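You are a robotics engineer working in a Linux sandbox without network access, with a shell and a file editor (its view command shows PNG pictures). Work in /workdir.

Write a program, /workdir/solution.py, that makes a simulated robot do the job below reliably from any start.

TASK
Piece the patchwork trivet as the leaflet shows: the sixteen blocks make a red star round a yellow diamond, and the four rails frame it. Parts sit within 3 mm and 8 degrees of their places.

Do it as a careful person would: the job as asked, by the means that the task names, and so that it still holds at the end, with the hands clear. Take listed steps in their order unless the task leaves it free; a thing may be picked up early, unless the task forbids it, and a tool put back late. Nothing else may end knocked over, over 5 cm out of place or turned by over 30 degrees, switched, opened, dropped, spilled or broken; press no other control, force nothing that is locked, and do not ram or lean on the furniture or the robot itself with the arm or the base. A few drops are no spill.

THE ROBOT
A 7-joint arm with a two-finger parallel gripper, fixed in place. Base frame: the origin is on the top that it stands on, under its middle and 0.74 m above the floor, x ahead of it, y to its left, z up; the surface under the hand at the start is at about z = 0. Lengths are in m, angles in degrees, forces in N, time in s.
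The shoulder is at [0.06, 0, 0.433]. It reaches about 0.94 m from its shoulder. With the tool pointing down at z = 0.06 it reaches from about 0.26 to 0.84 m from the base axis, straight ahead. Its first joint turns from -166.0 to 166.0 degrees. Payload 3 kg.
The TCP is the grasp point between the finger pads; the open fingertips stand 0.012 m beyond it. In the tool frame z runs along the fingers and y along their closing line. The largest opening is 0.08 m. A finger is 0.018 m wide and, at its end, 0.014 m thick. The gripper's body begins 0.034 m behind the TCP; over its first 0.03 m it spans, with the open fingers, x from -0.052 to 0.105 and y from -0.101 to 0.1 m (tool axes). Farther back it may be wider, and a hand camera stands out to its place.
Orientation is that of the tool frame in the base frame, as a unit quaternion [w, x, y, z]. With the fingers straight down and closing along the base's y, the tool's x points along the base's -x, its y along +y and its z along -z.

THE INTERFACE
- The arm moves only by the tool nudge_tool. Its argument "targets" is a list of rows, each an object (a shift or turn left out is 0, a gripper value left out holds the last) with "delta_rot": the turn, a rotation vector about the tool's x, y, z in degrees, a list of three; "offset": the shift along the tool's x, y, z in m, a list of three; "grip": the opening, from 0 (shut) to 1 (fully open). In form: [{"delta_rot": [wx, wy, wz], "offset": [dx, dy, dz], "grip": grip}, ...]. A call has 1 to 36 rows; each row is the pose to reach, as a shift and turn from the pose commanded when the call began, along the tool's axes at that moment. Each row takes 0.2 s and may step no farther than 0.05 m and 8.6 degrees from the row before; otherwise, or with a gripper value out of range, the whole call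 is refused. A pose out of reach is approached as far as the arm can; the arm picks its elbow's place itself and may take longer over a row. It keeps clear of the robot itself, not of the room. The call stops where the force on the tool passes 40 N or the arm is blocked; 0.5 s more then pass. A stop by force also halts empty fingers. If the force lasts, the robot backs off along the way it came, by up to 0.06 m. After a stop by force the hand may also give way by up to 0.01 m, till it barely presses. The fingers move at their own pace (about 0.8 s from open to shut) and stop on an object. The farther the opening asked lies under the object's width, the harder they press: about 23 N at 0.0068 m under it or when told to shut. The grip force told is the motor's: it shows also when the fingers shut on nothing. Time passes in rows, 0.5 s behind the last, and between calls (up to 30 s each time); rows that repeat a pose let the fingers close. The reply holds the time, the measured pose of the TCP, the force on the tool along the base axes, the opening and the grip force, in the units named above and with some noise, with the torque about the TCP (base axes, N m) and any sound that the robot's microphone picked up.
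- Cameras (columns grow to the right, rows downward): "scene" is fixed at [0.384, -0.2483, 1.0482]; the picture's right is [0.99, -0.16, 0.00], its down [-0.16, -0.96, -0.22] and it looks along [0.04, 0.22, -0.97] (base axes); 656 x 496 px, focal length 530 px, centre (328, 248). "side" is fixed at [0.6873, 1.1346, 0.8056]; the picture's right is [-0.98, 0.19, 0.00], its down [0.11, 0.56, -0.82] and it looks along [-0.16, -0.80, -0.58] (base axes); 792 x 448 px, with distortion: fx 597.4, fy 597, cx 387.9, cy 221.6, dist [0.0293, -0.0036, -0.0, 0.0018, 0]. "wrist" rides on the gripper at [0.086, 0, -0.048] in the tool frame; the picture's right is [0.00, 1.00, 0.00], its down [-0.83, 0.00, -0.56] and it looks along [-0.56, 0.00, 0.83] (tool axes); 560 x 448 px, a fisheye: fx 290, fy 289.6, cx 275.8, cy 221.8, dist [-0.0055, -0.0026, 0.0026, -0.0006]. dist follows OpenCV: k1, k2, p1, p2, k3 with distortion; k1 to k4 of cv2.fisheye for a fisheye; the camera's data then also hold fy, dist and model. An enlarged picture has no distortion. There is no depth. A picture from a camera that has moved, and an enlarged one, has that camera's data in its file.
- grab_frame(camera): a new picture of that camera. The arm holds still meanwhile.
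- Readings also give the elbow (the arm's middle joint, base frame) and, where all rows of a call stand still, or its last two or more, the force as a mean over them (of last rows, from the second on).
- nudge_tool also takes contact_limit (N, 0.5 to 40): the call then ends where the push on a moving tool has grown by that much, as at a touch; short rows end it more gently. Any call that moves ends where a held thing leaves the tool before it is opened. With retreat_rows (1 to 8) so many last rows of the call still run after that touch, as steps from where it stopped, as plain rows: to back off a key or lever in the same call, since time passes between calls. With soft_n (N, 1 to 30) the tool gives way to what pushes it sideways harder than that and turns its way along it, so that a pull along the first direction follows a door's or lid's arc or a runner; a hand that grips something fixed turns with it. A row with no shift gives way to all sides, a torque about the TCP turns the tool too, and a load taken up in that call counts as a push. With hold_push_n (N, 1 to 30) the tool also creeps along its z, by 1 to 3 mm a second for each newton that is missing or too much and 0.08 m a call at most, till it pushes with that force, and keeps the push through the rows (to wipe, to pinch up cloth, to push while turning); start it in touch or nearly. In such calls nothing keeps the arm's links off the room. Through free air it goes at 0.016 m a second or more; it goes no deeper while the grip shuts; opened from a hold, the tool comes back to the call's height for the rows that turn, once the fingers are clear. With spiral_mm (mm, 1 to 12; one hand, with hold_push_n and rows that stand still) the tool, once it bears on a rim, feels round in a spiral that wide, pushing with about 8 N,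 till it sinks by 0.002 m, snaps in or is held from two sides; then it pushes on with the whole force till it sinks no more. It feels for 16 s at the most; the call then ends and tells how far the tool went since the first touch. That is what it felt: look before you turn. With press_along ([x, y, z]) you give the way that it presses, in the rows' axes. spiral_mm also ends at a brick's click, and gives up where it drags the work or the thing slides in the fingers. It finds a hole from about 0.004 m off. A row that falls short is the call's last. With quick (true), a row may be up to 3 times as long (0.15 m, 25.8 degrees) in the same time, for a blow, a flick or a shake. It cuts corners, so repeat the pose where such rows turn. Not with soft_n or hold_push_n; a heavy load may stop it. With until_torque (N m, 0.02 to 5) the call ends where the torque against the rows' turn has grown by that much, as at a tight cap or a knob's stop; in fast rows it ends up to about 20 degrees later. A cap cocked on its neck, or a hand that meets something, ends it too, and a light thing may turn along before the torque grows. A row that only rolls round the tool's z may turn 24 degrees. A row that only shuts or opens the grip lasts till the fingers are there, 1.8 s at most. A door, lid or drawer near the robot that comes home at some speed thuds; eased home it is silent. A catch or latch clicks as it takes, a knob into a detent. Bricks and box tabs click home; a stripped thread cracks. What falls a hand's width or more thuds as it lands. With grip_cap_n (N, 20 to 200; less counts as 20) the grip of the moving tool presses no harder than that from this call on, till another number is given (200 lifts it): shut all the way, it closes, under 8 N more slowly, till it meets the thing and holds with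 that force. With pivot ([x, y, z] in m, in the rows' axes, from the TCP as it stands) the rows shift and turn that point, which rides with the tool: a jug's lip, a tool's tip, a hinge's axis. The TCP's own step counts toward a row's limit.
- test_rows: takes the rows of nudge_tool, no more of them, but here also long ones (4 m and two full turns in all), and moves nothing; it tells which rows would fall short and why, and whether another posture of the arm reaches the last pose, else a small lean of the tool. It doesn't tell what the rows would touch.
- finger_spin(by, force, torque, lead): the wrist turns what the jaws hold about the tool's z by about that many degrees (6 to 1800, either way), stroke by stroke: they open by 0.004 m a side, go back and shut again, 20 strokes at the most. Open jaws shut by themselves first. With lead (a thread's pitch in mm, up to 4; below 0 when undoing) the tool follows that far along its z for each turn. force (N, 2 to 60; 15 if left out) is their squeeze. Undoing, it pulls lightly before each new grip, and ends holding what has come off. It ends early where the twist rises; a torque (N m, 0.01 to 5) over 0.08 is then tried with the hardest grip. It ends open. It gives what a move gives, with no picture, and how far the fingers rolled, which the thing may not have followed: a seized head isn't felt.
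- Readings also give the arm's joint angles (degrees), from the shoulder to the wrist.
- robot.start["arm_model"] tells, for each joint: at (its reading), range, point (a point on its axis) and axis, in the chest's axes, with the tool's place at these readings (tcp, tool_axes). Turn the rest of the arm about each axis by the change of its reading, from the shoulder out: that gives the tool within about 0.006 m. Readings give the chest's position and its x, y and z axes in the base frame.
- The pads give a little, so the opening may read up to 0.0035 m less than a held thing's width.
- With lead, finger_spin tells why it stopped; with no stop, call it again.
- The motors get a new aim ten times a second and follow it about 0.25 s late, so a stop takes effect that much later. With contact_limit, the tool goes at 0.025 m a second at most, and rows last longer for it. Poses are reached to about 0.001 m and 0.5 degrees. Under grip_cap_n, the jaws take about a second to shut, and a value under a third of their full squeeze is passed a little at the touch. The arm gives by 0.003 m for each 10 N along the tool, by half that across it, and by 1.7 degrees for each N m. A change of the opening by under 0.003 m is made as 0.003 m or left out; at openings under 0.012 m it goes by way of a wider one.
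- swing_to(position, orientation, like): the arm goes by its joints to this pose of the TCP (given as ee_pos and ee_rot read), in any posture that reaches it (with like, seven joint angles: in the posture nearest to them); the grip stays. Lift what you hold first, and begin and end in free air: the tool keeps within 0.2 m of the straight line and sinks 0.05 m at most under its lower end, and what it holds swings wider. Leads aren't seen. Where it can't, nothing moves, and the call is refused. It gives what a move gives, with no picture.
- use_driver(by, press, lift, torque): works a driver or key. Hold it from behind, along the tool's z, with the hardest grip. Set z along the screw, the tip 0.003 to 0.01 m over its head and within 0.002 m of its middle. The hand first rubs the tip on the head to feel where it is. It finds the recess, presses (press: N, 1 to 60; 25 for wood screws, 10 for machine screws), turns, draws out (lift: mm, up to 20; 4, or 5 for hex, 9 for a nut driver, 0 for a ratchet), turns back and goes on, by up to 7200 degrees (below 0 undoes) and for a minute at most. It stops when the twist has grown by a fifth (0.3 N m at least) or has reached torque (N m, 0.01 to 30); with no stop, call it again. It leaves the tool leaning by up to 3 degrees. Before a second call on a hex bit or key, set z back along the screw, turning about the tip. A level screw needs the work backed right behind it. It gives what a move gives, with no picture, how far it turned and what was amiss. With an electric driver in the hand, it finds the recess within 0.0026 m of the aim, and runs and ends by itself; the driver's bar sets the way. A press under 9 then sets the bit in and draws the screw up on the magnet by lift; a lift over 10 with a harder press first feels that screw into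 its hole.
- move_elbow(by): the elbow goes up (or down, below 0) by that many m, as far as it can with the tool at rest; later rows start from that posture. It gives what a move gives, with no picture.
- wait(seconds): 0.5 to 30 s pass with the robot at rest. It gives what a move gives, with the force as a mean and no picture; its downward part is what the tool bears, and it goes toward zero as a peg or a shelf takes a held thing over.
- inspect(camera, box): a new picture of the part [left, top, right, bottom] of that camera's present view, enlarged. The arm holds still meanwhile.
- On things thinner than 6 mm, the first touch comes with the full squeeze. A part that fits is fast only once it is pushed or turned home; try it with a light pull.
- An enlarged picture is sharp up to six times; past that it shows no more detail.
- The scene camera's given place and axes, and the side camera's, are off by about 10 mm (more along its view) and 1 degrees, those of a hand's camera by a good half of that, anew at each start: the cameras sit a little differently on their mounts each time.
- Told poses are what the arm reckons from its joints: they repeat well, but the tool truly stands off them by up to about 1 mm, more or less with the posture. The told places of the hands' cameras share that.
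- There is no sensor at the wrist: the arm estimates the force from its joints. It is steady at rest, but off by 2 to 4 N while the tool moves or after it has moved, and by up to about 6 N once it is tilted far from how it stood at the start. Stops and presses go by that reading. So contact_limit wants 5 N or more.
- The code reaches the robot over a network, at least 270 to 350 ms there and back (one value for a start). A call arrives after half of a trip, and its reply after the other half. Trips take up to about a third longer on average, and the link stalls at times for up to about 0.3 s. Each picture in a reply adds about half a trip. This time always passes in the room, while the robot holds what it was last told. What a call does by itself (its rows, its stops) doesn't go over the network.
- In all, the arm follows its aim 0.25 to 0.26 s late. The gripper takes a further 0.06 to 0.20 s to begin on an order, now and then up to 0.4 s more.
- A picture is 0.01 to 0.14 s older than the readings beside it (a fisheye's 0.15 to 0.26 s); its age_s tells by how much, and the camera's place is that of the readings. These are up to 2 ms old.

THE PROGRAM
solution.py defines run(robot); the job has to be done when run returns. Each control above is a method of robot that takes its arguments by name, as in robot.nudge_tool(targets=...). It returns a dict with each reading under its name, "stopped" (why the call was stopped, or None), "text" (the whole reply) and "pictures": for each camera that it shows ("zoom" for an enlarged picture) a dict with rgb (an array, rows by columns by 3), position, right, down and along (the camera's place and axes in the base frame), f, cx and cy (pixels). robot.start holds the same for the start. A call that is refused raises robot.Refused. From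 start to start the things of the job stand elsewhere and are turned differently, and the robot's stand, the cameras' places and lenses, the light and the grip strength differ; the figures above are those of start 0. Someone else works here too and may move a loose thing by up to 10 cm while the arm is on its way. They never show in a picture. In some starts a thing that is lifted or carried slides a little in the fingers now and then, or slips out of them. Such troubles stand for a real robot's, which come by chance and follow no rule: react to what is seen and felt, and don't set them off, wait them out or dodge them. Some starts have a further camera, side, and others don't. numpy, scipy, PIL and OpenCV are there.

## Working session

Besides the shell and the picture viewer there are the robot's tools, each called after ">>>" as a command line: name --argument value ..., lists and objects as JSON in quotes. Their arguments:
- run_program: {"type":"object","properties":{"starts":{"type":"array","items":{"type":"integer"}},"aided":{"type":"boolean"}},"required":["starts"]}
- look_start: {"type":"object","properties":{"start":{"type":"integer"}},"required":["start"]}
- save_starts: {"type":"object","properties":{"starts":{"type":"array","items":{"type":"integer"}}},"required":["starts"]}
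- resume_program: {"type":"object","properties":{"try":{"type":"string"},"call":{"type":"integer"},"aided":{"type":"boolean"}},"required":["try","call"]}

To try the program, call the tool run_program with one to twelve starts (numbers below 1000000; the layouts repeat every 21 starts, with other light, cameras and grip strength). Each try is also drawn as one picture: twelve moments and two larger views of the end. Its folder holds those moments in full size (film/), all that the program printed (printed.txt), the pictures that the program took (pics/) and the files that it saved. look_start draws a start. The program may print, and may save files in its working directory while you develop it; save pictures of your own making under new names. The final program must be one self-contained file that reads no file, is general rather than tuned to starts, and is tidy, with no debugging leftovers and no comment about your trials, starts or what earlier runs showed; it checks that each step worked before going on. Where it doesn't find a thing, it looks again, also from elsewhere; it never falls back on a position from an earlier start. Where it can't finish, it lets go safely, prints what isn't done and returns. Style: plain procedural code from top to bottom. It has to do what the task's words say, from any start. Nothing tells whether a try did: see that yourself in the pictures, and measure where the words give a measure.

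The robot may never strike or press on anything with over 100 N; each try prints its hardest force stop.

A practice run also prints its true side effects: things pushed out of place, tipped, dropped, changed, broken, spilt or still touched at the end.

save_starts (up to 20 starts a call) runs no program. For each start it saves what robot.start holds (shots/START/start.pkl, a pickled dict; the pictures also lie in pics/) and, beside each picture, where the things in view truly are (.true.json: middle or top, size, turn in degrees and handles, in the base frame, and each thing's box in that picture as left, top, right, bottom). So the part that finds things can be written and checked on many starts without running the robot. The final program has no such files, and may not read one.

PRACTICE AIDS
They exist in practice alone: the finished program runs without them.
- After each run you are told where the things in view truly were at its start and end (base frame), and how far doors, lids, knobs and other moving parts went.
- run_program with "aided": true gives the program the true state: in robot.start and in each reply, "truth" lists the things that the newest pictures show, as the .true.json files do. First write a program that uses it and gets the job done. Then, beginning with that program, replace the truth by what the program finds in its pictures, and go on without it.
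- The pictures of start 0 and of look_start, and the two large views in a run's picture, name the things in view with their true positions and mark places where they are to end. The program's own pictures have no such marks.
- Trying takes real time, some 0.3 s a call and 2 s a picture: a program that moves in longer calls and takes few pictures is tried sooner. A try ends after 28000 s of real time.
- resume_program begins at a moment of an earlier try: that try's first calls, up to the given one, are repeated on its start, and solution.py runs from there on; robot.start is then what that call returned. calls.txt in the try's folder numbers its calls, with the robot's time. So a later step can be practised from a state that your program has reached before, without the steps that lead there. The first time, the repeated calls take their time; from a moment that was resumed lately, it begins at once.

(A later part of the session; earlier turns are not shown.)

```bash
cd /workdir && cat src/g_survey.py src/i_seat.py
```

```text
# ---------------------------------------------------------------- getting to know the table

SWEEP_RADIUS, SWEEP_HEIGHT, SWEEP_END = 0.47, 0.36, 100  # beyond that azimuth a post stands on the plate


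def sweep_to(angle):
    """Go to a high pose at this azimuth, the camera looking almost straight down. Returns whether the arm got there."""
    return go_to_best([hand_pose(polar(SWEEP_RADIUS, angle, SWEEP_HEIGHT), angle + 270, 25)], 0)


def find_board_roughly():
    """Find the board in the scene camera's picture or else from above; the arm ends high up."""
    move(raised(S["hand"], max(0.0, SWEEP_HEIGHT - S["hand"][2, 3])), step=0.04)
    view = make_view(S["robot"].grab_frame(camera="scene")["pictures"]["scene"], 0)
    view["usable"] = np.ones(view["rgb"].shape[:2], np.uint8)
    board, score = spot_board(view, (0.4, 0.05), 0.4, range(0, 90, 6))
    for angle in (10, 50, -30, 90, -70):
        if score < 0.65 and sweep_to(angle):
            board, score = spot_board(look(), S["hand"][:2, 3], 0.3, range(0, 90, 6))
    if score < 0.65:
        raise RuntimeError("the board is nowhere to be seen")
    return board


def sweep(middle):
    """Overlapping views from above, along an arc across the board's azimuth."""
    angles = np.arange(min(middle + 60, SWEEP_END), middle - 75, -10)
    views = [look() for angle in angles[::-1 if azimuth(S["hand"][:3, 3]) < middle else 1] if sweep_to(angle)]
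    if len(views) < 5:
        raise RuntimeError("cannot get above the table")
    return views


def best_board(views, near):
    """The board's pose from the one of the views that is closest to it."""
    view = min(views, key=lambda v: np.linalg.norm(v["told"][:2, 3] - near[:2, 3]))
    board, _ = spot_board(view, near[:2, 3], 0.1, range(0, 90, 3))
    return levelled(fit_board(view, board, (0.008, 0.004, 0.003), (0.01, 0.01, 0.01, 1, 1, 4))[0], S["level"])


def tip_height(hand):
    """Height of the fingertips' lowest edge."""
    return carry(hand, [(-0.009, 0, TIP), (0.009, 0, TIP)])[:, 2].min()


def touch_down(lowest, force=7):
    """Feel straight down, the fingertips going no lower than given. The height at which they touch, or None."""
    touched = feel(raised(S["hand"], lowest - tip_height(S["hand"])), force)
    return tip_height(S["hand"]) if touched else None


def view_board_all_round():
    """Close views of the board from several sides, and its pose in each."""
    views, boards = [], []
    for turn, aside, distance in ((270, 0.06, 0.2), (350, 0, 0.24), (270, -0.07, 0.28), (180, 0.07, 0.24), (100, 0, 0.24), (180, -0.06, 0.18)):
        centre = S["board"][:3, 3]
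        choices = [(change, farther) for change in (0, -15, 15, -30) for farther in (0, 0.05, 0.1, 0.18)]
        hands = [viewing_pose(centre, azimuth(centre) + turn + change, 0, distance + farther) @ pose((0, aside, 0)) for change, farther in choices]
        if go_to_best(hands, np.array([abs(change) / 20 + farther * 10 for change, farther in choices])):
            view = look(centre, 0.14)
            board, score = spot_board(view, centre, 0.12, yaw_of(S["board"]) + np.arange(-30, 31, 2))
            board, share = fit_board(view, board, (0.006, 0.003, 0.002, 0.0015), (0.01, 0.01, 0.01, 2, 2, 3))
            if score > 0.3 and share > 0.55:
                views.append(view)
                boards.append(board)
                S["board"] = levelled(board, S["level"])
    return views, boards


def feel_level():
    """Measure the height of the board's face by a touch between its pegs."""
    set_grip(0)
    for attempt in range(3):
        above = S["board"][:3, 3] + (0, 0, 0.05)
        if go_to_best([hand_pose(above, yaw_of(S["board"]) + turn) for turn in range(0, 360, 90)], 0) and board_is_there(look()):
            feel(raised(S["hand"], -0.028), step=0.005)
            height = touch_down(S["level"] - 0.008)
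            move(raised(S["hand"], 0.06))
            if height is not None and abs(height - S["level"]) < 0.004:
                S["level"] = height
                return
        find_board_again()


def calibrate():
    """Measure how the camera sits on the hand. The views must agree, which they do only if the board has stayed put."""
    for attempt in range(4):
        views, boards = view_board_all_round()
        if len(views) < 4:
            continue
        mount, board, error = solve_mount(views, boards)
        if error < 0.0009:
            boards = [view["told"] @ mount @ inverse(camera_of(view)) @ T for view, T in zip(views, boards)]
            S.update(mount=mount, board=board, calibrated=True)
            feel_level()
            S["mount"] = solve_mount(views, boards)[0]
            return find_board_again()
    raise RuntimeError("the views of the board do not agree")


def begin(robot):
    start = robot.start
    lens = make_view(start["pictures"]["wrist"], start["grip_width"])
    S.clear()
    S.update(robot=robot, lens=lens, shift=lens["hand"][:3, 3] - start["ee_pos"], mount=np.eye(4), calibrated=False,
             level=BOARD_THICK, seats=seats(), parts=[], held=None, shunned=[], moved=[], slid=np.zeros(3), discount=0.0)
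    load_arm(start)
    note(start)


def face_leaflet():
    """Turn the board's frame so that its top is the side on which the leaflet stands."""
    frames = [S["board"] @ spin(turn) for turn in range(0, 360, 90)]
    beyond = [(x, 0.27, 0.12) for x in (-0.06, 0, 0.06)]
    S["board"] = min(frames, key=lambda T: tall_distance(carry(T, beyond)).mean())


def list_parts(views):
    S["parts"] = agreed_parts([part for view in views for part in find_parts(view, view["told"][:3, 3], 0.5)])


def survey():
    """Map the table, calibrate the camera and list the loose parts."""
    board = find_board_roughly()
    views = sweep(azimuth(board[:3, 3]))
    S["board"] = S["board as mapped"] = best_board(views, board)
    build_map(views)
    calibrate()
    for view in views:
        view.pop("usable", None)
    build_map(views)
    face_leaflet()
    list_parts(views)
    unmap_parts()


# ---------------------------------------------------------------- looking again

def view_from_above(point, distance, half, earlier):
    """A picture of what lies round the point, from the handiest side that the earlier views were not taken from; or None."""
    choices = [(yaw, lean, farther) for yaw in range(0, 360, 30) for lean in (0, 20) for farther in (0, 0.08)]
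    hands = np.array([viewing_pose(point, yaw, lean, distance + farther) for yaw, lean, farther in choices])
    costs = np.array([(20 - lean) / 60 + farther * 10 for _, lean, farther in choices])
    costs += [0 if in_sight(carry(hand, CAMERA_AT), point) else 5 for hand in hands]
    for view in earlier:
        costs += 3 * (abs(wrap(yaw_of(hands) - yaw_of(view["hand"]))) < 50)
    return look(point, half) if go_to_best(hands, costs) else None


def held_boxes(view):
    return [box_of(S["held"]["kind"], view["hand"] @ S["held"]["at"])] if S["held"] else []


def board_is_there(view):
    """Check the board's pose against a picture, and take up small changes."""
    board, share = fit_board(view, S["board"], (0.003, 0.0015), (0.0008, 0.0008, 0.0007, 0.1, 0.1, 0.25), held_boxes(view))
    if share < 0.55 or apart(board, S["board"]) > 0.002:
        return False
    S["board"] = levelled(board, S["level"])
    return True


def find_board_again():
    """Look for the board from above, first nearby and then far round, until two pictures in a row agree on it."""
    last, sure = [], False
    for attempt in range(8):
        reach = 0.13 if attempt < 3 else 0.4
        view = view_from_above(S["board"][:3, 3], 0.22 if sure else 0.28, 0.16 if sure else 2 * reach, last)
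        if view is None:
            break
        last = [view]
        if sure and board_is_there(view):
            return
        board, score = spot_board(view, S["board"][:3, 3], reach, yaw_of(S["board"]) + np.arange(-45, 46, 3))
        board, share = fit_board(view, board, (0.007, 0.004, 0.002, 0.0015), (0.006, 0.006, 0.0006, 0.1, 0.1, 3), held_boxes(view))
        sure = score > (0.1 if S["held"] else 0.25) and share > 0.55
        if sure:
            S["board"] = levelled(board, S["level"])
    raise RuntimeError("the board is lost")


def any_loose(kind):
    """Whether a loose part is known that is of this kind, or may be."""
    return any(part["kind"] in (kind, *UNNAMED) for part in S["parts"])


def search_near(point, kind):
    """Look round a point from three sides, for a part of this kind above all."""
    point = np.array([point[0], point[1], S["level"]])
    views = []
    for distance in (0.26, 0.22, 0.28):
        view = view_from_above(point, distance, 0.24 if kind == "rail" else 0.17, views)
        views += [view] if view else []
    sightings = [part for view in views for part in find_parts(view, point, 0.2)]
    if kind == "rail":
        fallen = [{"kind": kind, "at": at, "doubt": 0.0} for at in fallen_rails(views, point)]
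        sightings = [part for part in sightings if all(apart(part["at"], other["at"]) > 0.02 for other in fallen)] + fallen
    elif len(views) > 1 and (at := tumbled_block(views, point)) is not None:
        same = [part for part in sightings if tilt_of(at) < 12 and np.linalg.norm((part["at"] - at)[:3, 3]) < 0.007]
        sightings = [part for part in sightings if part["kind"] == "rail" or apart(part["at"], at) > 0.025]
        sightings += same or [{"kind": "tumbled", "at": at, "doubt": 0.0}]
    remember(sightings)


def search_everywhere(kind):
    """Sweep the table anew, then look more closely at the board and round the robot's stand."""
    find_board_again()
    centre = S["board"][:3, 3]
    list_parts(sweep(azimuth(centre)))
    for point in [centre] + [polar(0.24, azimuth(centre) + angle, 0) for angle in (-55, -20, -85, 30)]:
        if not any_loose(kind):
            search_near(point, kind)


# ---------------------------------------------------------------- room at a seat

def seating_ways(seat, board, grasps):
    """For hand poses in the part's frame: the ways down to where the fingertips just clear the neighbours' tops."""
    ways = []
    for hand in board @ seat["at"] @ grasps:
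        depth = board[2, 3] + seat["at"][2, 3] - tip_height(hand)
        ways.append([raised(hand, height) for height in (0.036, 0.022 if seat["kind"] == "rail" else 0.019, depth + 0.0008)])
    return np.array(ways)


def rate_seating(seat, board, grasps):
    load = carry_all(inverse(grasps), part_points(seat["kind"], np.eye(4)))
    return rate_ways(seating_ways(seat, board, grasps), grip_widths(seat["kind"], grasps) + 0.006, load, board=board)


def seating_costs(seat, board):
    """The fine grasps, each with what it costs to seat the part with it."""
    grasps, costs = fine_grasps(seat["kind"])
    costs = costs + rate_seating(seat, board, grasps.reshape(-1, 4, 4))[0].reshape(costs.shape)
    if len(like_turns(seat["kind"])) > 1:
        costs[:] = costs.min(0)
    return grasps.reshape(-1, 4, 4), costs.ravel()


def plan_slide(shift):
    """The best hand pose for drawing the board along by the two tall pegs at a corner, with its joint angles; or None."""
    pegs = [at for at, size in free_pegs() if size == TALL_PEG]
    hands = [S["board"] @ hand_pose((*(a + b) / 2, TIP + 0.004), np.degrees(np.arctan2(*(a - b)[::-1])) + 90)
             for a, b in itertools.permutations(pegs, 2) if np.linalg.norm(a - b) < 0.05]
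    if not hands:
        return None
    ways = np.stack([raised(hands, 0.04), hands], 1)
    awkward, joints = rate_ways(ways, PEG_GRIP + 0.01)
    awkward += rate_ways(pose(shift) @ ways, PEG_GRIP + 0.01, board=pose(shift) @ S["board"])[0]
    best = awkward.argmin()
    return (hands[best], joints[best]) if np.isfinite(awkward[best]) else None


def slide_board(shift, hand, joints):
    """Draw the board along and measure where it got to, as it may turn and lag behind the hand."""
    set_grip(PEG_GRIP + 0.01)
    travel(raised(hand, 0.04), joints)
    if not board_is_there(look()):
        return find_board_again()
    before = S["board"]
    settle_at(raised(hand, 0.018))
    if not feel(hand, step=0.003) and not set_grip(PEG_GRIP - 0.008) and abs(S["opening"] - PEG_GRIP) < 0.004:
        feel(pose(shift) @ S["hand"], 18, 0.004)
        S["board"] = pose((S["hand"] - hand)[:3, 3] * (1, 1, 0)) @ before
    set_grip(PEG_GRIP + 0.01)
    move(raised(S["hand"], 0.04))
    find_board_again()
    S["slid"] = S["slid"] + (S["board"] - before)[:3, 3]


def make_room(needy):
    """Slide the board if that gives the hand more room at these seats. Returns whether it did.

    It goes over 45 mm in all only where nothing less will do.
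    """
    def awkwardness(seat, board):
        return np.clip(seating_costs(seat, board)[1].min() - 2, 0, 20)

    needy = sorted(needy, key=lambda seat: -awkwardness(seat, S["board"]))
    rim = box_points((-BOARD_HALF, -BOARD_HALF, 0), (BOARD_HALF, BOARD_HALF, 0), 0.01)
    best = sum(awkwardness(seat, S["board"]) for seat in needy) - 1, None
    for length, angle in itertools.product((0.015, 0.025, 0.035, 0.044, 0.06, 0.08), range(0, 360, 15)):
        shift = carry(spin(yaw_of(S["board"]) + angle), (length, 0, 0)) - S["slid"]
        distance, points = np.linalg.norm(shift), carry(pose(shift) @ S["board"], rim)
        room = min(low_distance(points, loose_boxes()).min(), tall_distance(points).min() + 0.003, stand_distance(points).min())
        if distance < 0.005 or room < 0.002:
            continue
        new = np.abs(carry(inverse(S["board as mapped"]), points)[:, :2]).max(1) > BOARD_HALF + 0.02
        cost = 30 * distance + 10 * (length > 0.045) + min((S["heights"][map_cell(points[new])] > MAT_THICK * 0.75).sum() / 4, 3)
        lagging = pose(shift * (1 - 0.003 / distance)) @ S["board"]
        for seat in needy:
            cost += awkwardness(seat, lagging) if cost < best[0] else np.inf
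        if cost < best[0] and (plan := plan_slide(shift)):
            best = cost, (shift, *plan)
    if best[1]:
        slide_board(*best[1])
    return bool(best[1])


def room_at(seat):
    """The grasps with which the seat can be filled and their costs, after sliding the board where that is needed."""
    rails = [other for other in S["seats"] if other["kind"] == "rail" and not other["filled"] and other is not seat]
    while seat.setdefault("slides", 0) < 6:
        if all(seating_costs(other, S["board"])[1].min() < 4 for other in [seat] + rails * (seat["kind"] == "rail")):
            break
        seat["slides"] += 1
        if not make_room([seat] + rails):
            break
    return seating_costs(seat, S["board"])


# ---------------------------------------------------------------- choosing a part

def easiest(parts, grasps, costs, limit):
    """The part that is easiest to take, if any costs less than the limit."""
    best = None
    for part in parts:
        plan = plan_pick(part, grasps, costs)
        if plan and plan["cost"] < limit:
            best, limit = part, plan["cost"] - 0.3
        if limit < 1:
            break
    return best


def clear_the_way():
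    """Move a part that lies on the board, or one by the robot's stand that the growing trivet would wall in."""
    for part in sorted(S["parts"], key=lambda part: radius_of(part["at"][:3, 3])):
        cramped = radius_of(part["at"][:3, 3]) < 0.2 and part.get("tries", 0) < 2
        if cramped:
            part["tries"] = part.get("tries", 0) + 1
            grasps, costs = fine_grasps(part["kind"])
            cramped = not easiest([part], grasps.reshape(-1, 4, 4), costs.ravel(), 3)
        if (cramped or over_board(part["kind"], part["at"])) and move_out(part):
            return True
    return False


def fetch(seat):
    """Take a part for the seat. One that cannot be taken suitably is first moved to where it can."""
    kind = seat["kind"]
    grasps, costs = room_at(seat)
    if not np.isfinite(costs.min()):
        raise RuntimeError("the hand has no room at the seat")
    if not any_loose(kind):
        search_everywhere(kind)
    parts = sorted((part for part in S["parts"] if part["kind"] == kind), key=lambda part: apart(part["at"], S["board"]))
    costs = np.where(costs < costs.min() + 2.6, costs - costs.min(), np.inf)
    part = easiest(parts, grasps, costs, 5)
    if part:
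        pick(part, grasps, costs)
        return
    parts += [part for part in S["parts"] if part["kind"] in UNNAMED]
    crowd = [other for other in S["parts"] if any(0 < apart(other["at"], part["at"]) < 0.08 for part in parts)]
    if not any(move_out(part) for part in parts + crowd):
        for part in parts:
            forget(part)
        S["discount"] = min(S["discount"] + 0.004, 0.008)  # the map errs on the high side, and a grasp ends in a guarded move
        raise RuntimeError("no such part can be reached" if parts else "no such part is to be seen")


# ---------------------------------------------------------------- seating a part

def plan_seating(seat):
    """The best way to seat the part as it is held, and the joint angles at its start; None if there is none."""
    grasps = np.array([spin(turn) @ inverse(S["held"]["at"]) for turn in like_turns(seat["kind"])])
    awkward, joints = rate_seating(seat, S["board"], grasps)
    ways = seating_ways(seat, S["board"], grasps)
    best = (awkward + detour(ways[:, 0], joints)).argmin()
    return (ways[best], joints[best]) if np.isfinite(awkward[best]) else None


def settle_at(hand):
    """Move to the pose and correct what is left over."""
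    for attempt in range(4):
        stopped = move(hand)
        if stopped:
            raise RuntimeError(stopped)
        if apart(S["hand"], hand) < 0.0005 and abs(wrap(yaw_of(S["hand"]) - yaw_of(hand))) < 0.3:
            return


def sink_swaying(height, radius):
    """Let the hand down to this height in small circles, so that a part finds its pegs."""
    shares = np.linspace(0, 1, 36)[1:]
    sway = radius * np.interp(shares, (0, 0.1, 0.75, 0.95), (0, 1, 1, 0)) * np.exp(10j * np.pi * shares)
    drop = (height - S["hand"][2, 3]) * shares
    return move(*(pose(shift) @ S["hand"] for shift in zip(sway.real, sway.imag, drop)), contact_limit=12)


def lower_onto_seat(seat):
    """Carry the part over its seat, measure both from there and let it down. Returns whether it got there."""
    looked, unmoved, misses = False, False, 0
    for attempt in range(10):
        plan = plan_seating(seat)
        if plan is None:
            return False
        (hover, low, deepest), joints = plan
        if not nearly_at(hover):
            travel(hover, joints)
            looked = False
        if not looked:
            if not measure_grip():
                return False
            looked = board_is_there(look()) or unmoved
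            if not looked:
                before = S["board"]
                find_board_again()
                unmoved = np.allclose(carry(before, seat["at"][:3, 3]), carry(S["board"], seat["at"][:3, 3]), atol=0.001)
            continue
        settle_at(low)
        if seat["kind"] == "rail" or misses:
            stopped = sink_swaying(deepest[2, 3], 0.0015)
        else:
            stopped = feel(raised(S["hand"], deepest[2, 3] - S["hand"][2, 3]), 8, 0.003)
        if not stopped or S["hand"][2, 3] < deepest[2, 3] + 0.001:
            return True
        move(hover)
        looked, misses = False, misses + 1
        if misses == 3:
            break
    return False


def press_home(seat):
    """Press on the part with the shut fingers; the height of the touch tells whether it is seated.

    One that has caught on its peg or on a neighbour is rubbed round until it drops.
    """
    top = S["level"] + seat["at"][2, 3]
    set_grip(0)
    feel(raised(S["hand"], top + 0.005 - tip_height(S["hand"])), step=0.005)
    height = touch_down(top - 0.005, 9)
    for radius in (0.003, 0.005):
        if height is not None and top + 0.0015 < height < top + 0.009:
            sink_swaying(S["hand"][2, 3] - 0.002, radius)
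            move(raised(S["hand"], 0.005))
            height = touch_down(top - 0.005, 9)
    move(raised(S["hand"], 0.05))
    return height is not None and abs(height - top) < 0.0015


def go_above(seat):
    """Bring the empty hand to where it can press on the seat's part alone. Returns whether it got there."""
    grasps, costs = seating_costs(seat, S["board"])
    return go_to_best(seating_ways(seat, S["board"], pose((0, 0.005 * (seat["kind"] == "rail"), 0)) @ grasps)[:, 0], costs)


def fell_into(seat):
    """Sort out the parts that seem to lie on the board. Returns whether one lay over this seat and is now pressed home."""
    if any(over_board(part["kind"], part["at"]) for part in S["parts"]):
        find_board_again()
    for part in S["parts"]:
        if "eye" in part and is_seated(part):
            forget(part)
        elif lies_at(seat, part) and seat.setdefault("presses", 0) < 3 and go_above(seat):
            seat["presses"] += 1
            if press_home(seat):
                forget(part)
                return True
            look_again_for(part)
            break
    return False


def let_go(seat):
    """Let the part drop home. Returns whether it sits there."""
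    set_grip(2 * half_size(seat["kind"])[1] + 0.007)
    S["held"] = None
    move(raised(S["hand"], 0.018))
    return press_home(seat)


def recover():
    """After trouble: get the hand up and empty, and look for a part that it has lost."""
    note(S["robot"].wait(seconds=0.5))
    if S["held"] and not holding():
        kind, S["held"] = S["held"]["kind"], None
        return search_near(S["hand"][:3, 3], kind)
    rise_clear()
    if S["held"]:
        measure_grip()
        set_aside()
        find_board_again()


def try_to_fill(seat):
    """One step towards filling the seat. Returns whether its part now sits there."""
    if fell_into(seat):
        return True
    if clear_the_way():
        return False
    above = part_points(seat["kind"], raised(S["board"] @ seat["at"], 0.01))
    for part in S["parts"]:
        if box_distance(above, *box_of(part["kind"], part["at"])).min() < -0.002:
            look_again_for(part)
            raise RuntimeError("a loose part lies in the way")
    fetch(seat)
    if not S["held"]:
        return False
    if lower_onto_seat(seat) and let_go(seat):
        return True
    if S["held"]:
        set_aside()
    find_board_again()
    search_near((S["board"] @ seat["at"])[:3, 3], seat["kind"])
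    return False


def fill(seat):
    """Bring a part to the seat, trying again after whatever goes wrong."""
    troubles, troubled = 0, False
    for attempt in range(24):
        try:
            if troubled or S["held"]:
                troubled = False
                recover()
            seat["filled"] = try_to_fill(seat)
        except (RuntimeError, S["robot"].Refused) as trouble:
            print(f"Trouble with a {seat['kind']} part: {trouble}")
            troubles, troubled = troubles + 1, True
        if seat["filled"] or troubles > 5:
            break
    S.update(shunned=[], moved=[], discount=0.0)


# ---------------------------------------------------------------- the job

def shows_part(view, seat):
    at = S["board"] @ seat["at"]
    if seat["kind"] == "rail":
        colour = colour_at(view, at, np.array([(x, 0, 0) for x in np.linspace(-0.06, 0.06, 9)]))
        return colour is not None and ratio(colour, 0, 1) > 0.03
    kind, seen = name_block(view, at)
    return kind == seat["kind"] and np.allclose(seen, at)


def check_trivet():
    """Look the trivet over, and feel where the pictures leave a doubt. A seat that fails counts as empty again."""
    doubtful, views = [seat for seat in S["seats"] if seat["filled"]], []
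    for attempt in range(3):
        view = view_from_above(S["board"][:3, 3], 0.24, 0.16, views)
        if view is None or not board_is_there(view):
            find_board_again()
            continue
        views.append(view)
        doubtful = [seat for seat in doubtful if not shows_part(view, seat)]
        if not doubtful:
            return
    for seat in doubtful:
        if go_above(seat):
            seat["filled"] = press_home(seat)


def fill_all(seats):
    """Fill the seats in their order, and go over them again while the check finds one empty. Returns whether all are filled."""
    for attempt in range(3):
        for seat in seats:
            if not seat["filled"]:
                fill(seat)
        if S["held"]:
            recover()
        check_trivet()
        if all(seat["filled"] for seat in seats):
            return True
    return False


def withdraw():
    """Put down whatever is still held, and take the hand up."""
    loaded, S["held"] = S["held"] and holding(), None
    if loaded:
        feel(raised(S["hand"], 0.003 - tip_height(S["hand"])), step=0.004)
        set_grip(S["opening"] + 0.012)
    move(raised(S["hand"], max(0.0, 0.14 - S["hand"][2, 3])))


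def run(robot):
    begin(robot)
    try:
        survey()
        if fill_all(S["seats"][:16]):
            fill_all(S["seats"])
    except (RuntimeError, robot.Refused) as trouble:
        print(f"Giving up: {trouble}")
    withdraw()
    missing = [f"{number} ({seat['kind']})" for number, seat in enumerate(S["seats"], 1) if not seat["filled"]]
    print("Not done: no part at seats " + ", ".join(missing) if missing else "The trivet is pieced.")
```

```bash
cd /workdir && cat src/h_job.py; cat dev/shim.py; cat dev/e14.py; cat build.sh
```

```text
# ---------------------------------------------------------------- picking

def grasp(turn, along, lean, depth):
    """A hand pose in a part's frame: the fingertips' lowest edge is depth under its top and along from its middle."""
    hand = hand_pose((0, 0, 0), 0, lean)
    edge = carry(hand, (-0.009 * np.clip(lean / 30, -1, 1), 0, TIP))
    return spin(turn) @ pose((along - edge[0], 0, -depth - tip_height(hand))) @ hand


def fine_grasps(kind):
    """Shallow grasps, from which a part can be let down beside its neighbours: poses and costs, by turn and variant."""
    if kind == "rail":
        turns, shifts, depth = (0, 180), (0, 0.02, 0.04, 0.06), 0.007
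    else:
        turns, shifts, depth = (0, 90, 180, 270), (0, -0.009, 0.009), 0.0055
    variants = [(along, lean) for along in shifts for lean in (0, -12, 12, 25, 40)]
    hands = [[grasp(turn, along, lean, depth + abs(lean) * 4e-5) for along, lean in variants] for turn in turns]
    return np.array(hands), np.array([[abs(along) / max(shifts) + abs(lean) / 8 for along, lean in variants]] * len(turns))


def coarse_grasps(kind):
    """Grasps at any lean, and for blocks at any turn, to bring a part out of an awkward place."""
    turns, shifts = ((0, 180), np.arange(-0.08, 0.09, 0.02)) if kind == "rail" else (range(0, 360, 15), (0, -0.007, 0.007, -0.014, 0.014))
    choices = [(turn, along, lean, depth) for turn in turns for along in shifts for lean in (0, -12, 15, 30, 40, 50, 57)
               for depth in (0.009, 0.006) if turn % 90 == 0 or abs(along) < 0.01]
    costs = [1.5 * (turn % 45 > 0) + 1.0 * (turn % 90 > 0) + 0.6 * abs(along) / max(shifts) + abs(lean) / 60 + 0.5 * (depth < 0.008)
             for turn, along, lean, depth in choices]
    return np.array([grasp(*choice) for choice in choices]), np.array(costs)


def turning_grasps():
    """Grasps by a block's near end with the hand leaning far over, from which it can be stood on an edge."""
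    return np.array([grasp(turn, -0.01, lean, 0.009) for lean in (50, 46) for turn in range(0, 360, 90)]), np.repeat([0, 1.5], 4)


def grip_widths(kind, hands):
    """How wide a part is along the closing line, for hand poses in its frame."""
    return 2 * np.abs(hands[:, :2, 1]) @ half_size(kind)[:2]


def plan_pick(part, grasps, costs):
    """The best way to take the part with one of the grasps, or None."""
    kind, at = part["kind"], part["at"]
    if tilt_of(at) < 2.5:
        at = levelled(at, at[2, 3])
    grasps, costs = grasps[np.isfinite(costs)], costs[np.isfinite(costs)]
    hands, widths = at @ grasps, grip_widths(kind, grasps)
    for opening in (widths, 2 * half_size(kind)[1]):  # as they shut, the fingers must not twist the seated blocks
        costs = np.where(low_distance(finger_points(hands, opening), seated_boxes(S["board"])).min(1) > 0, costs, np.inf)
    load = carry_all(inverse(grasps), part_points(kind, np.eye(4)))
    outward = pose(np.array(polar(0.06, azimuth(at[:3, 3]), 0.038)) - (SHOULDER[0], 0, 0))
    hovers = ((0, raised(hands, 0.055)), (0.4, outward @ hands), (0.5, raised(hands, 0.025) @ pose((0, 0, -0.05))))
    best = None
    for (hover_cost, hover), (gap_cost, gap) in itertools.product(hovers, ((0, 0.012), (0.6, 0.006))):
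        worth = np.flatnonzero(costs + hover_cost + gap_cost < (best["cost"] if best else np.inf))
        if not len(worth):
            continue
        ways = np.stack([hover, raised(hands, 0.022), hands], 1)[worth]
        awkward, joints = rate_ways(ways, widths[worth] + gap, load[worth], part)
        total = awkward + costs[worth] + hover_cost + gap_cost + detour(ways[:, 0], joints)
        k = total.argmin()
        if total[k] < (best["cost"] if best else np.inf):
            best = {"cost": total[k], "way": ways[k], "joints": joints[k], "at": at, "width": widths[worth[k]], "gap": gap}
    return best


def in_reach(way):
    return "would fall short" not in S["robot"].test_rows(targets=rows_through(way, 0.02))


def look_at_part(part):
    """Measure the part and its neighbours from close by. Returns whether it is where it was thought to be."""
    kind, point = part["kind"], part["at"][:3, 3]
    view = look(point, 0.13 if kind == "rail" else 0.075)
    sightings = find_parts(view, point, 0.09)
    own = [seen for seen in sightings if seen["kind"] == kind and apart(seen["at"], part["at"]) < 0.018]
    own = own[0] if own else measure_part(view, kind, part["at"])
    remember(sightings)
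    if own:
        part.update(own)
    return bool(own)


def look_again_for(part):
    forget(part)
    search_near(part["at"][:3, 3], part["kind"])


def hover_over(part, grasps, costs):
    """Bring the shut fingers above the part and measure it from there. Returns the plan for taking it, or None."""
    if S["opening"] > 0.003:
        set_grip(0)
    looked = False
    for attempt in range(5):
        plan = plan_pick(part, grasps, costs)
        if plan is None:
            return None
        if looked and nearly_at(plan["way"][0]):
            if in_reach(plan["way"]):
                return plan
            S["shunned"].append(plan["way"][-1])
            continue
        S["shunned"].append(plan["way"][-1])
        if not nearly_at(plan["way"][0]):
            travel(plan["way"][0], plan["joints"])
        looked = has_fallen(part) or look_at_part(part)
        if not looked:  # the shut fingers may hide it
            set_grip(plan["width"] + plan["gap"])
            looked = look_at_part(part)
            set_grip(0)
        if not looked:
            look_again_for(part)
            return None
        S["shunned"].pop()
    return None


def feel_top(part, plan):
    """Correct the part's pose by a touch on its top, as a picture tells its height too roughly. Returns whether it was felt."""
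    hover, low, hand = plan["way"]
    depth = -tip_height(inverse(plan["at"]) @ hand)
    if move(hover, low, raised(hand, depth + 0.006)) or not feel(raised(hand, depth - 0.008)):
        return False
    part["at"] = along_sight(plan["at"], part["eye"], tip_height(inverse(plan["at"]) @ S["hand"]))
    move(part["at"] @ inverse(plan["at"]) @ raised(hand, depth + 0.004))
    return True


def close_on(part, plan):
    """Go down from above the part and grip it. Returns whether that worked."""
    in_hand = inverse(plan["way"][-1]) @ plan["at"]
    if not has_fallen(part) and not feel_top(part, plan):
        return False
    hand = part["at"] @ inverse(in_hand)
    set_grip(plan["width"] + plan["gap"])
    if has_fallen(part) and move(*plan["way"][:2], contact_limit=10):
        return False
    if feel(hand, step=0.003) and S["hand"][2, 3] > hand[2, 3] + 0.0015:
        return False
    if not grip_gently(2 * half_size(part["kind"])[1]) or S["opening"] > plan["width"] + 0.003:
        set_grip(plan["width"] + plan["gap"])
        return False
    in_hand[[0, 2], 3] = (inverse(S["hand"]) @ part["at"])[[0, 2], 3]
    S["held"] = {"kind": part["kind"], "at": in_hand}
    forget(part)
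    return True


def pick(part, grasps, costs):
    """Take the part with the best of the grasps. Returns whether the hand now holds it."""
    plan = hover_over(part, grasps, costs)
    if plan is None:
        return False
    hover, low, hand = plan["way"]
    taken = close_on(part, plan)
    stopped = move(raised(S["hand"], low[2, 3] - S["hand"][2, 3]), hover, step=0.012)
    if not stopped and not nearly_at(hover):
        stopped = move(hover, step=0.012)
    if stopped:
        raise RuntimeError(stopped)
    if not taken:
        S["shunned"].append(hand)
        find_board_again()
        look_again_for(part)
    return taken


def measure_grip():
    """Measure how the part sits in the fingers, as it may have slid. Returns whether it is fit to be seated so."""
    kind, in_hand = S["held"]["kind"], S["held"]["at"]
    view = look(carry(S["hand"], (0.05 if kind == "rail" else 0.01, 0, 0.008)), 0.05)
    spread = (0.004, 0.0004, 0.003, 0.3, 3, 0.6) if abs(in_hand[1, 1]) > 0.7 else (0.0004, 0.004, 0.003, 3, 0.3, 0.6)
    best = 0.6, None
    for pitch in (0, -10, 10, -22, 22, -36, 36):
        for x, z in itertools.product((0, -0.006, 0.006, -0.012, 0.012), (0, 0.003)):
            guess = pose((x, 0, z + 0.01), (0, pitch, 0)) @ pose((0, 0, -0.01)) @ in_hand
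            T, share = fit_part(view, kind, view["hand"] @ guess, (0.004, 0.003, 0.002, 0.001), spread, 0.0002, held=True)
            if share > best[0] + 0.02:
                best = share, inverse(view["hand"]) @ T
        if best[0] > 0.68:
            break
    if best[1] is None:
        return False
    at, rise = best[1], (inverse(best[1]) @ in_hand)[2, 3]
    if kind != "rail" and abs(rise) < 0.0012:  # it has not slid, and the touch told its height better than a picture does
        at = along_sight(at, np.array(CAMERA_AT), rise)
    S["held"]["at"] = at
    return tilt_of(at @ inverse(in_hand)) < 6 and tip_height(inverse(at)) < -0.0012


# ---------------------------------------------------------------- setting a part aside, to take it anew

def mapped_surface(points):
    """For each set of points: the height under them if it is all flat and low (else nan), and that of its highest bump."""
    heights = S["heights"][map_cell(points)]
    least, low, middle, high, most = np.percentile(heights, (0, 10, 50, 90, 100), axis=-1)
    return np.where((least > -0.015) & (most < 0.016) & (high - low < 0.005), middle, np.nan), most - middle


def free_places(kind):
    """Poses on the table with room all round for a part, the handiest first, and their costs."""
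    hx, hy, _ = half_size(kind)
    ticks = np.arange(-0.45, 0.46, 0.025)
    spots = np.stack(np.meshgrid(ticks, ticks, [0]), -1).reshape(-1, 3) + S["board"][:3, 3]
    spots = spots[(radius_of(spots) > 0.31) & (radius_of(spots) < 0.68)]
    places = np.array([pose(spot, (0, 0, turn)) for spot in spots for turn in range(0, 360, 30)])
    around = carry_all(places, box_points((-hx - 0.024, -hy - 0.024, 0), (hx + 0.024, hy + 0.024, 0), 0.012))
    room = np.minimum(low_distance(around, board_boxes(S["board"]) + loose_boxes()), tall_distance(around) - 0.05).min(1)
    places[:, 2, 3], bump = mapped_surface(around)
    costs = 4 * abs(radius_of(places[:, :3, 3]) - 0.45) + 300 * np.maximum(bump - 0.003, 0)
    costs += sum(weight * np.linalg.norm(places[:, :2, 3] - T[:2, 3], axis=1) for weight, T in ((3, S["board"]), (2, S["hand"])))
    free = np.flatnonzero(np.isfinite(places[:, 2, 3]) & (room > 0.004))
    free = free[np.argsort(costs[free])[:500]]
    places, costs = places[free], costs[free]
    if kind in UNNAMED and len(places):  # it may have to be turned over from there
        hands = (raised(places, BLOCK_THICK)[:, None] @ turning_grasps()[0][:4]).reshape(-1, 4, 4)
        awkward = rate_ways(np.stack([raised(hands, 0.055), hands], 1), 2 * BLOCK_HALF + 0.012)[0]
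        costs = costs + np.minimum(awkward.reshape(-1, 4).min(1), 8)
    return places, costs


def lower_till_touch():
    """Lower the held part until it rests on something."""
    lowest = carry(S["hand"], held_points())[:, 2].min()
    if not feel(raised(S["hand"], min(0.0, 0.014 - lowest)), step=0.005) and not feel(raised(S["hand"], -0.035), step=0.002):
        raise RuntimeError("the part could not be set down")


def lower_at_free_place(pitches, then=()):
    """Rest the held part on a free place, pitched by the first of the angles that leaves the hand room.

    There must also be room for the hand to lean by each of the angles in then.
    """
    places, costs = free_places(S["held"]["kind"])
    for pitch in pitches if len(places) else ():
        hands = places @ inverse(S["held"]["at"]) @ pose(turn=(0, -pitch, 0))
        points = carry_all(hands, held_points())
        hands[:, :3, 3] += places[:, :3, 3] - np.column_stack([points[..., :2].mean(1), points[..., 2].min(1)])
        ways = np.stack([raised(hands, 0.055), raised(hands, 0.02), hands] + [hands @ pose(turn=(0, lean, 0)) for lean in then], 1)
        awkward, joints = rate_ways(ways, S["opening"], held_points())
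        best = (awkward + costs + np.abs(joints - S["joints"]).max(1) / 200).argmin()
        if np.isfinite(awkward[best]):
            travel(ways[best, 0], joints[best])
            lower_till_touch()
            return
    raise RuntimeError("there is no room to set the part down")


def release():
    """Open the fingers a little. Returns where the part was."""
    at = S["hand"] @ S["held"]["at"]
    set_grip(S["opening"] + 0.012)
    S["held"] = None
    return at


def set_aside(pitches=(0, 10, -10, 20, -20, 30, -30, 40, -40, 50, -50)):
    """Put the held part down where there is room on all sides, and see how it lies."""
    kind = S["held"]["kind"]
    lower_at_free_place(pitches)
    at = release()
    move(raised(S["hand"], 0.055))
    if kind in UNNAMED:
        set_grip(0)
        search_near(at[:3, 3], kind)
    else:
        top = part_points(kind, at)[:, 2].min() + half_size(kind)[2]
        S["parts"].append({"kind": kind, "at": levelled(at, top), "doubt": 1.0})


def turn_over():
    """Stand the held, upside-down block on an edge, grip it anew leaning the other way, and lay it down face up."""
    lower_at_free_place((88, 84, 80), then=(25, 50, 70))
    at = release()
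    middle = carry(at, (0, 0, -BLOCK_THICK / 2))
    stopped = move(hand_pose(middle + (0, 0, 0.014), yaw_of(S["hand"]), 35), step=0.005, contact_limit=12)
    if stopped or not grip_gently(2 * BLOCK_HALF):
        raise RuntimeError("the block did not stay on its edge")
    S["held"] = {"kind": "blank", "at": inverse(S["hand"]) @ at}
    move(raised(S["hand"], 0.045), step=0.012)
    set_aside((170, 160, 150, 140, 130))


def move_out(part):
    """Take the part in any way that works and set it down in the open, face up if possible. Returns whether there was a way."""
    if sum(apart(part["at"], at) < 0.015 for at in S["moved"]) > 4:
        return False
    S["moved"].append(part["at"])
    if part["kind"] == "blank" and plan_pick(part, *turning_grasps()):
        if pick(part, *turning_grasps()):
            turn_over()
        return True
    grasps, costs = coarse_grasps(part["kind"])
    if not plan_pick(part, grasps, costs):
        return False
    if pick(part, grasps, costs):
        set_aside()
    return True




# ---- development shim
import pickle as _pk, time as _tm, traceback as _tb
np.set_printoptions(precision=1, suppress=True, linewidth=170)
_OUT = open('out.txt', 'w'); _LOG = []; _T0 = _tm.time()
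def say(*a): print('%4.0f|%5.0f' % (_tm.time() - _T0, S.get('clock', 0)), *a, file=_OUT, flush=True)
def _p(T): return '(%.1f %.1f %.1f y%.1f t%.1f)' % (*(T[:3, 3] * 1000), yaw_of(T), tilt_of(T))
_note, _look, _travel = note, look, travel
def note(reply):
    r = _note(reply); S['clock'] = reply['clock']; S['force'] = reply['ft_force']
    if r and 'by as much as was asked' not in r: say('STOPPED', r[:200], _p(S['hand']), reply['ft_force'])
    if reply.get('sound'): say('SOUND', reply['sound'])
    return r
def _state():
    import copy
    return copy.deepcopy({k: S[k] for k in ('mount', 'level', 'seats', 'parts', 'held', 'board', 'calibrated', 'joints', 'hand', 'opening', 'shift') if k in S})
def look(*a):
    v = _look(*a); v['n'] = len(_LOG)
    _LOG.append(None)
    with open('views.pkl', 'ab') as f:
        _pk.dump(dict(view={k: (cv2.imencode('.png', x)[1] if k == 'rgb' else x) for k, x in v.items()}, args=a, state=_state(), by=_tb.extract_stack()[-2].name), f)
    return v
def travel(goal, joints):
    t = _tm.time()
    try: _travel(goal, joints)
    except Exception as e:
        say('travel failed', e, _p(goal), joints.round()); raise
    if np.abs(S['joints'] - joints).max() > 15: say('posture differs', joints.round(), S['joints'].round())
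def _wrap(name, before=None, after=None):
    f = globals()[name]
    def g(*a, **k):
        if before: say(name, before(*a, **k))
        try: r = f(*a, **k)
        except Exception as e:
            say(name, 'raised', repr(e)[:300]); raise
        if after: say(name, '->', after(r, *a, **k))
        return r
    globals()[name] = g
def _g(T): return '(%.1f %.1f %.1f r%s)' % (*(T[:3, 3] * 1000), rotation_of(pose(turn=(180, 0, 0)) @ T).round(1))
def _parts(): return ' '.join(p['kind'][:2] + '(%.0f %.0f %.0f)' % tuple(p['at'][:3, 3] * 1000) for p in S['parts'])
def _dump(name):
    import copy
    _pk.dump({k: v for k, v in S.items() if k != 'robot'}, open(name, 'wb'))
_wrap('survey', None, lambda r: (_dump('S.pkl'), _p(S['board']), '%.4f' % S['level'], len(S['parts']), _parts())[1:])
_wrap('fill', lambda s: ('=========', [x is s for x in S['seats']].index(True), s['kind']))
_wrap('pick', lambda p, *a: (p['kind'], _p(p['at'])), lambda r, *a: (r, round(S['opening'], 4), _p(S['hand']), S['held'] and _g(S['held']['at'])))
_wrap('look_at_part', None, lambda r, p: (r, 'v%d' % (len(_LOG) - 1), _p(p['at']), '%.2f' % p['doubt']))
_wrap('measure_grip', lambda: _g(S['held']['at']), lambda r: (bool(r), 'v%d' % (len(_LOG) - 1), _g(S['held']['at'])))
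_wrap('close_on', None, lambda r, p, plan: (r, _p(p['at'])))
_wrap('turn_over', lambda: '')
_wrap('grip_gently', None, lambda r, w: (bool(r), round(S['opening'], 4)))
_wrap('move_out', lambda p: (p['kind'], _p(p['at'])))
_wrap('board_is_there', None, lambda r, v: (r, 'v%d' % v['n'], _p(S['board'])))
_wrap('lower_onto_seat', None, lambda r, s: (r, _p(S['hand']), S['held'] and _p(inverse(S['board'] @ s['at']) @ S['hand'] @ S['held']['at'])))
_wrap('touch_down', None, lambda r, *a: r and round(r * 1000, 1))
_wrap('let_go', None, lambda r, s: (r, 'v%d' % (len(_LOG) - 1)) if not r or s['kind']=='rail' else r)
_wrap('swing')
_wrap('sink_swaying', lambda h, r: (round(h * 1000, 1), r), lambda r, *a: (r and 'MISS', _p(S['hand']), S['force']))
_wrap('solve_mount', None, lambda r, *a: (len(a[0]), round(r[2] * 1000, 2)))
_feel = feel
def feel(goal, *a, **k):
    r = _feel(goal, *a, **k)
    if r and _tb.extract_stack()[-2].name in ('lower_onto_seat', 'slide_board'): say('MISS', _p(goal), _p(S['hand']), S['force'])
    return r
_wrap('check_trivet', None, lambda r: ('v%d' % (len(_LOG) - 1), [int(s['filled']) for s in S['seats']]))
_wrap('set_aside', lambda *a: _p(S['hand']), lambda r, *a: (_p(S['hand']), S['parts'][-1]['kind'], _p(S['parts'][-1]['at'])))
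_wrap('make_room', lambda s: [round(seating_costs(x, S['board'])[1].min(), 1) for x in s], lambda r, *a: _p(S['board']))
_wrap('slide_board', lambda s, h, j: (s * 1000, _p(h)))
_wrap('search_near', lambda p, *k: (k, np.array(p) * 1000), lambda r, p, *a: ('v%d' % (len(_LOG) - 1), [q['kind'] + _p(q['at']) for q in S['parts'] if apart(q['at'], pose(p)) < .13 and 'eye' in q][::-1][:3]))
_wrap('search_everywhere', lambda k: k, lambda r, *a: _parts())
_wrap('find_board_again', lambda: '', lambda r: _p(S['board']))
_wrap('recover', lambda: _p(S['hand']))
_wrap('fetch')
_wrap('press_home', None, lambda r, s: bool(r) if _tb.extract_stack()[-3].name != 'let_go' else '')
_wrap('go_above', None, lambda r, s: r)
_wrap('tumbled_block', None, lambda r, *a: r is not None and _p(r))
_wrap('fallen_rails', None, lambda r, *a: [_p(T) for T in r])
_run = run
def run(robot):
    try: _run(robot)
    except Exception:
        say(_tb.format_exc()); raise
    finally:
        _dump('Send.pkl')
    say('END')

_los = lower_onto_seat
_rng = None
def _drop():
    say('DROP', _p(S['hand'])); set_grip(S['opening'] + .012); note(S['robot'].wait(seconds=1)); held, S['held'] = S['held'], None
    move(raised(S['hand'], .015)); set_grip(0); S['held'] = held
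    raise Slipped('dropped on purpose')
def lower_onto_seat(seat):
    global _rng
    if _rng is None: _rng = np.random.default_rng(int(abs(S['board'][0, 3]) * 1e6))
    if seat.get('dropped', 0) >= 1: return _los(seat)
    plan = plan_seating(seat)
    if plan is None: return False
    seat['dropped'] = 1
    (hover, low, deepest), joints = plan
    mode = _rng.uniform()
    if mode < .2: return _los(seat)
    if mode < .75:
        travel(hover, joints)
        off = _rng.choice([.001, .003, .006]); turn = _rng.choice([1, 4, 10]) * (.2 if seat['kind'] == 'rail' else 1)
        goal = pose((*_rng.normal(size=2) * off, 0)) @ hover @ spin(_rng.normal() * turn)
        if min(np.min(hand_room(np.array([goal, raised(goal, .015)]), .06, held_points())), 1) > 0.001: move(goal)
        say('off seat', _p(inverse(S['board'] @ seat['at']) @ S['hand'] @ S['held']['at']))
        _drop()
    if seat['kind'] == 'rail': return _los(seat)
    for k in range(30):
        s = _rng.uniform(0, 1); p = s * S['hand'][:3, 3] + (1 - s) * hover[:3, 3]; p[2] = _rng.uniform(.08, .2)
        goal = hand_pose(p, _rng.uniform(0, 360), _rng.uniform(0, 35))
        a, j = rate_ways(np.array([[raised(goal, .015), goal]]), .06, held_points())
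        if a[0] < 2 and go_to_best([goal], 0): _drop()
    return _los(seat)
#!/bin/bash
cd /workdir; cat src/[a-z]_*.py > solution.py
for n in "$@"; do cat dev/$n.py >> solution.py; done
python -m pyflakes solution.py 2>/dev/null; python -c "import ast;ast.parse(open('solution.py').read())"
```

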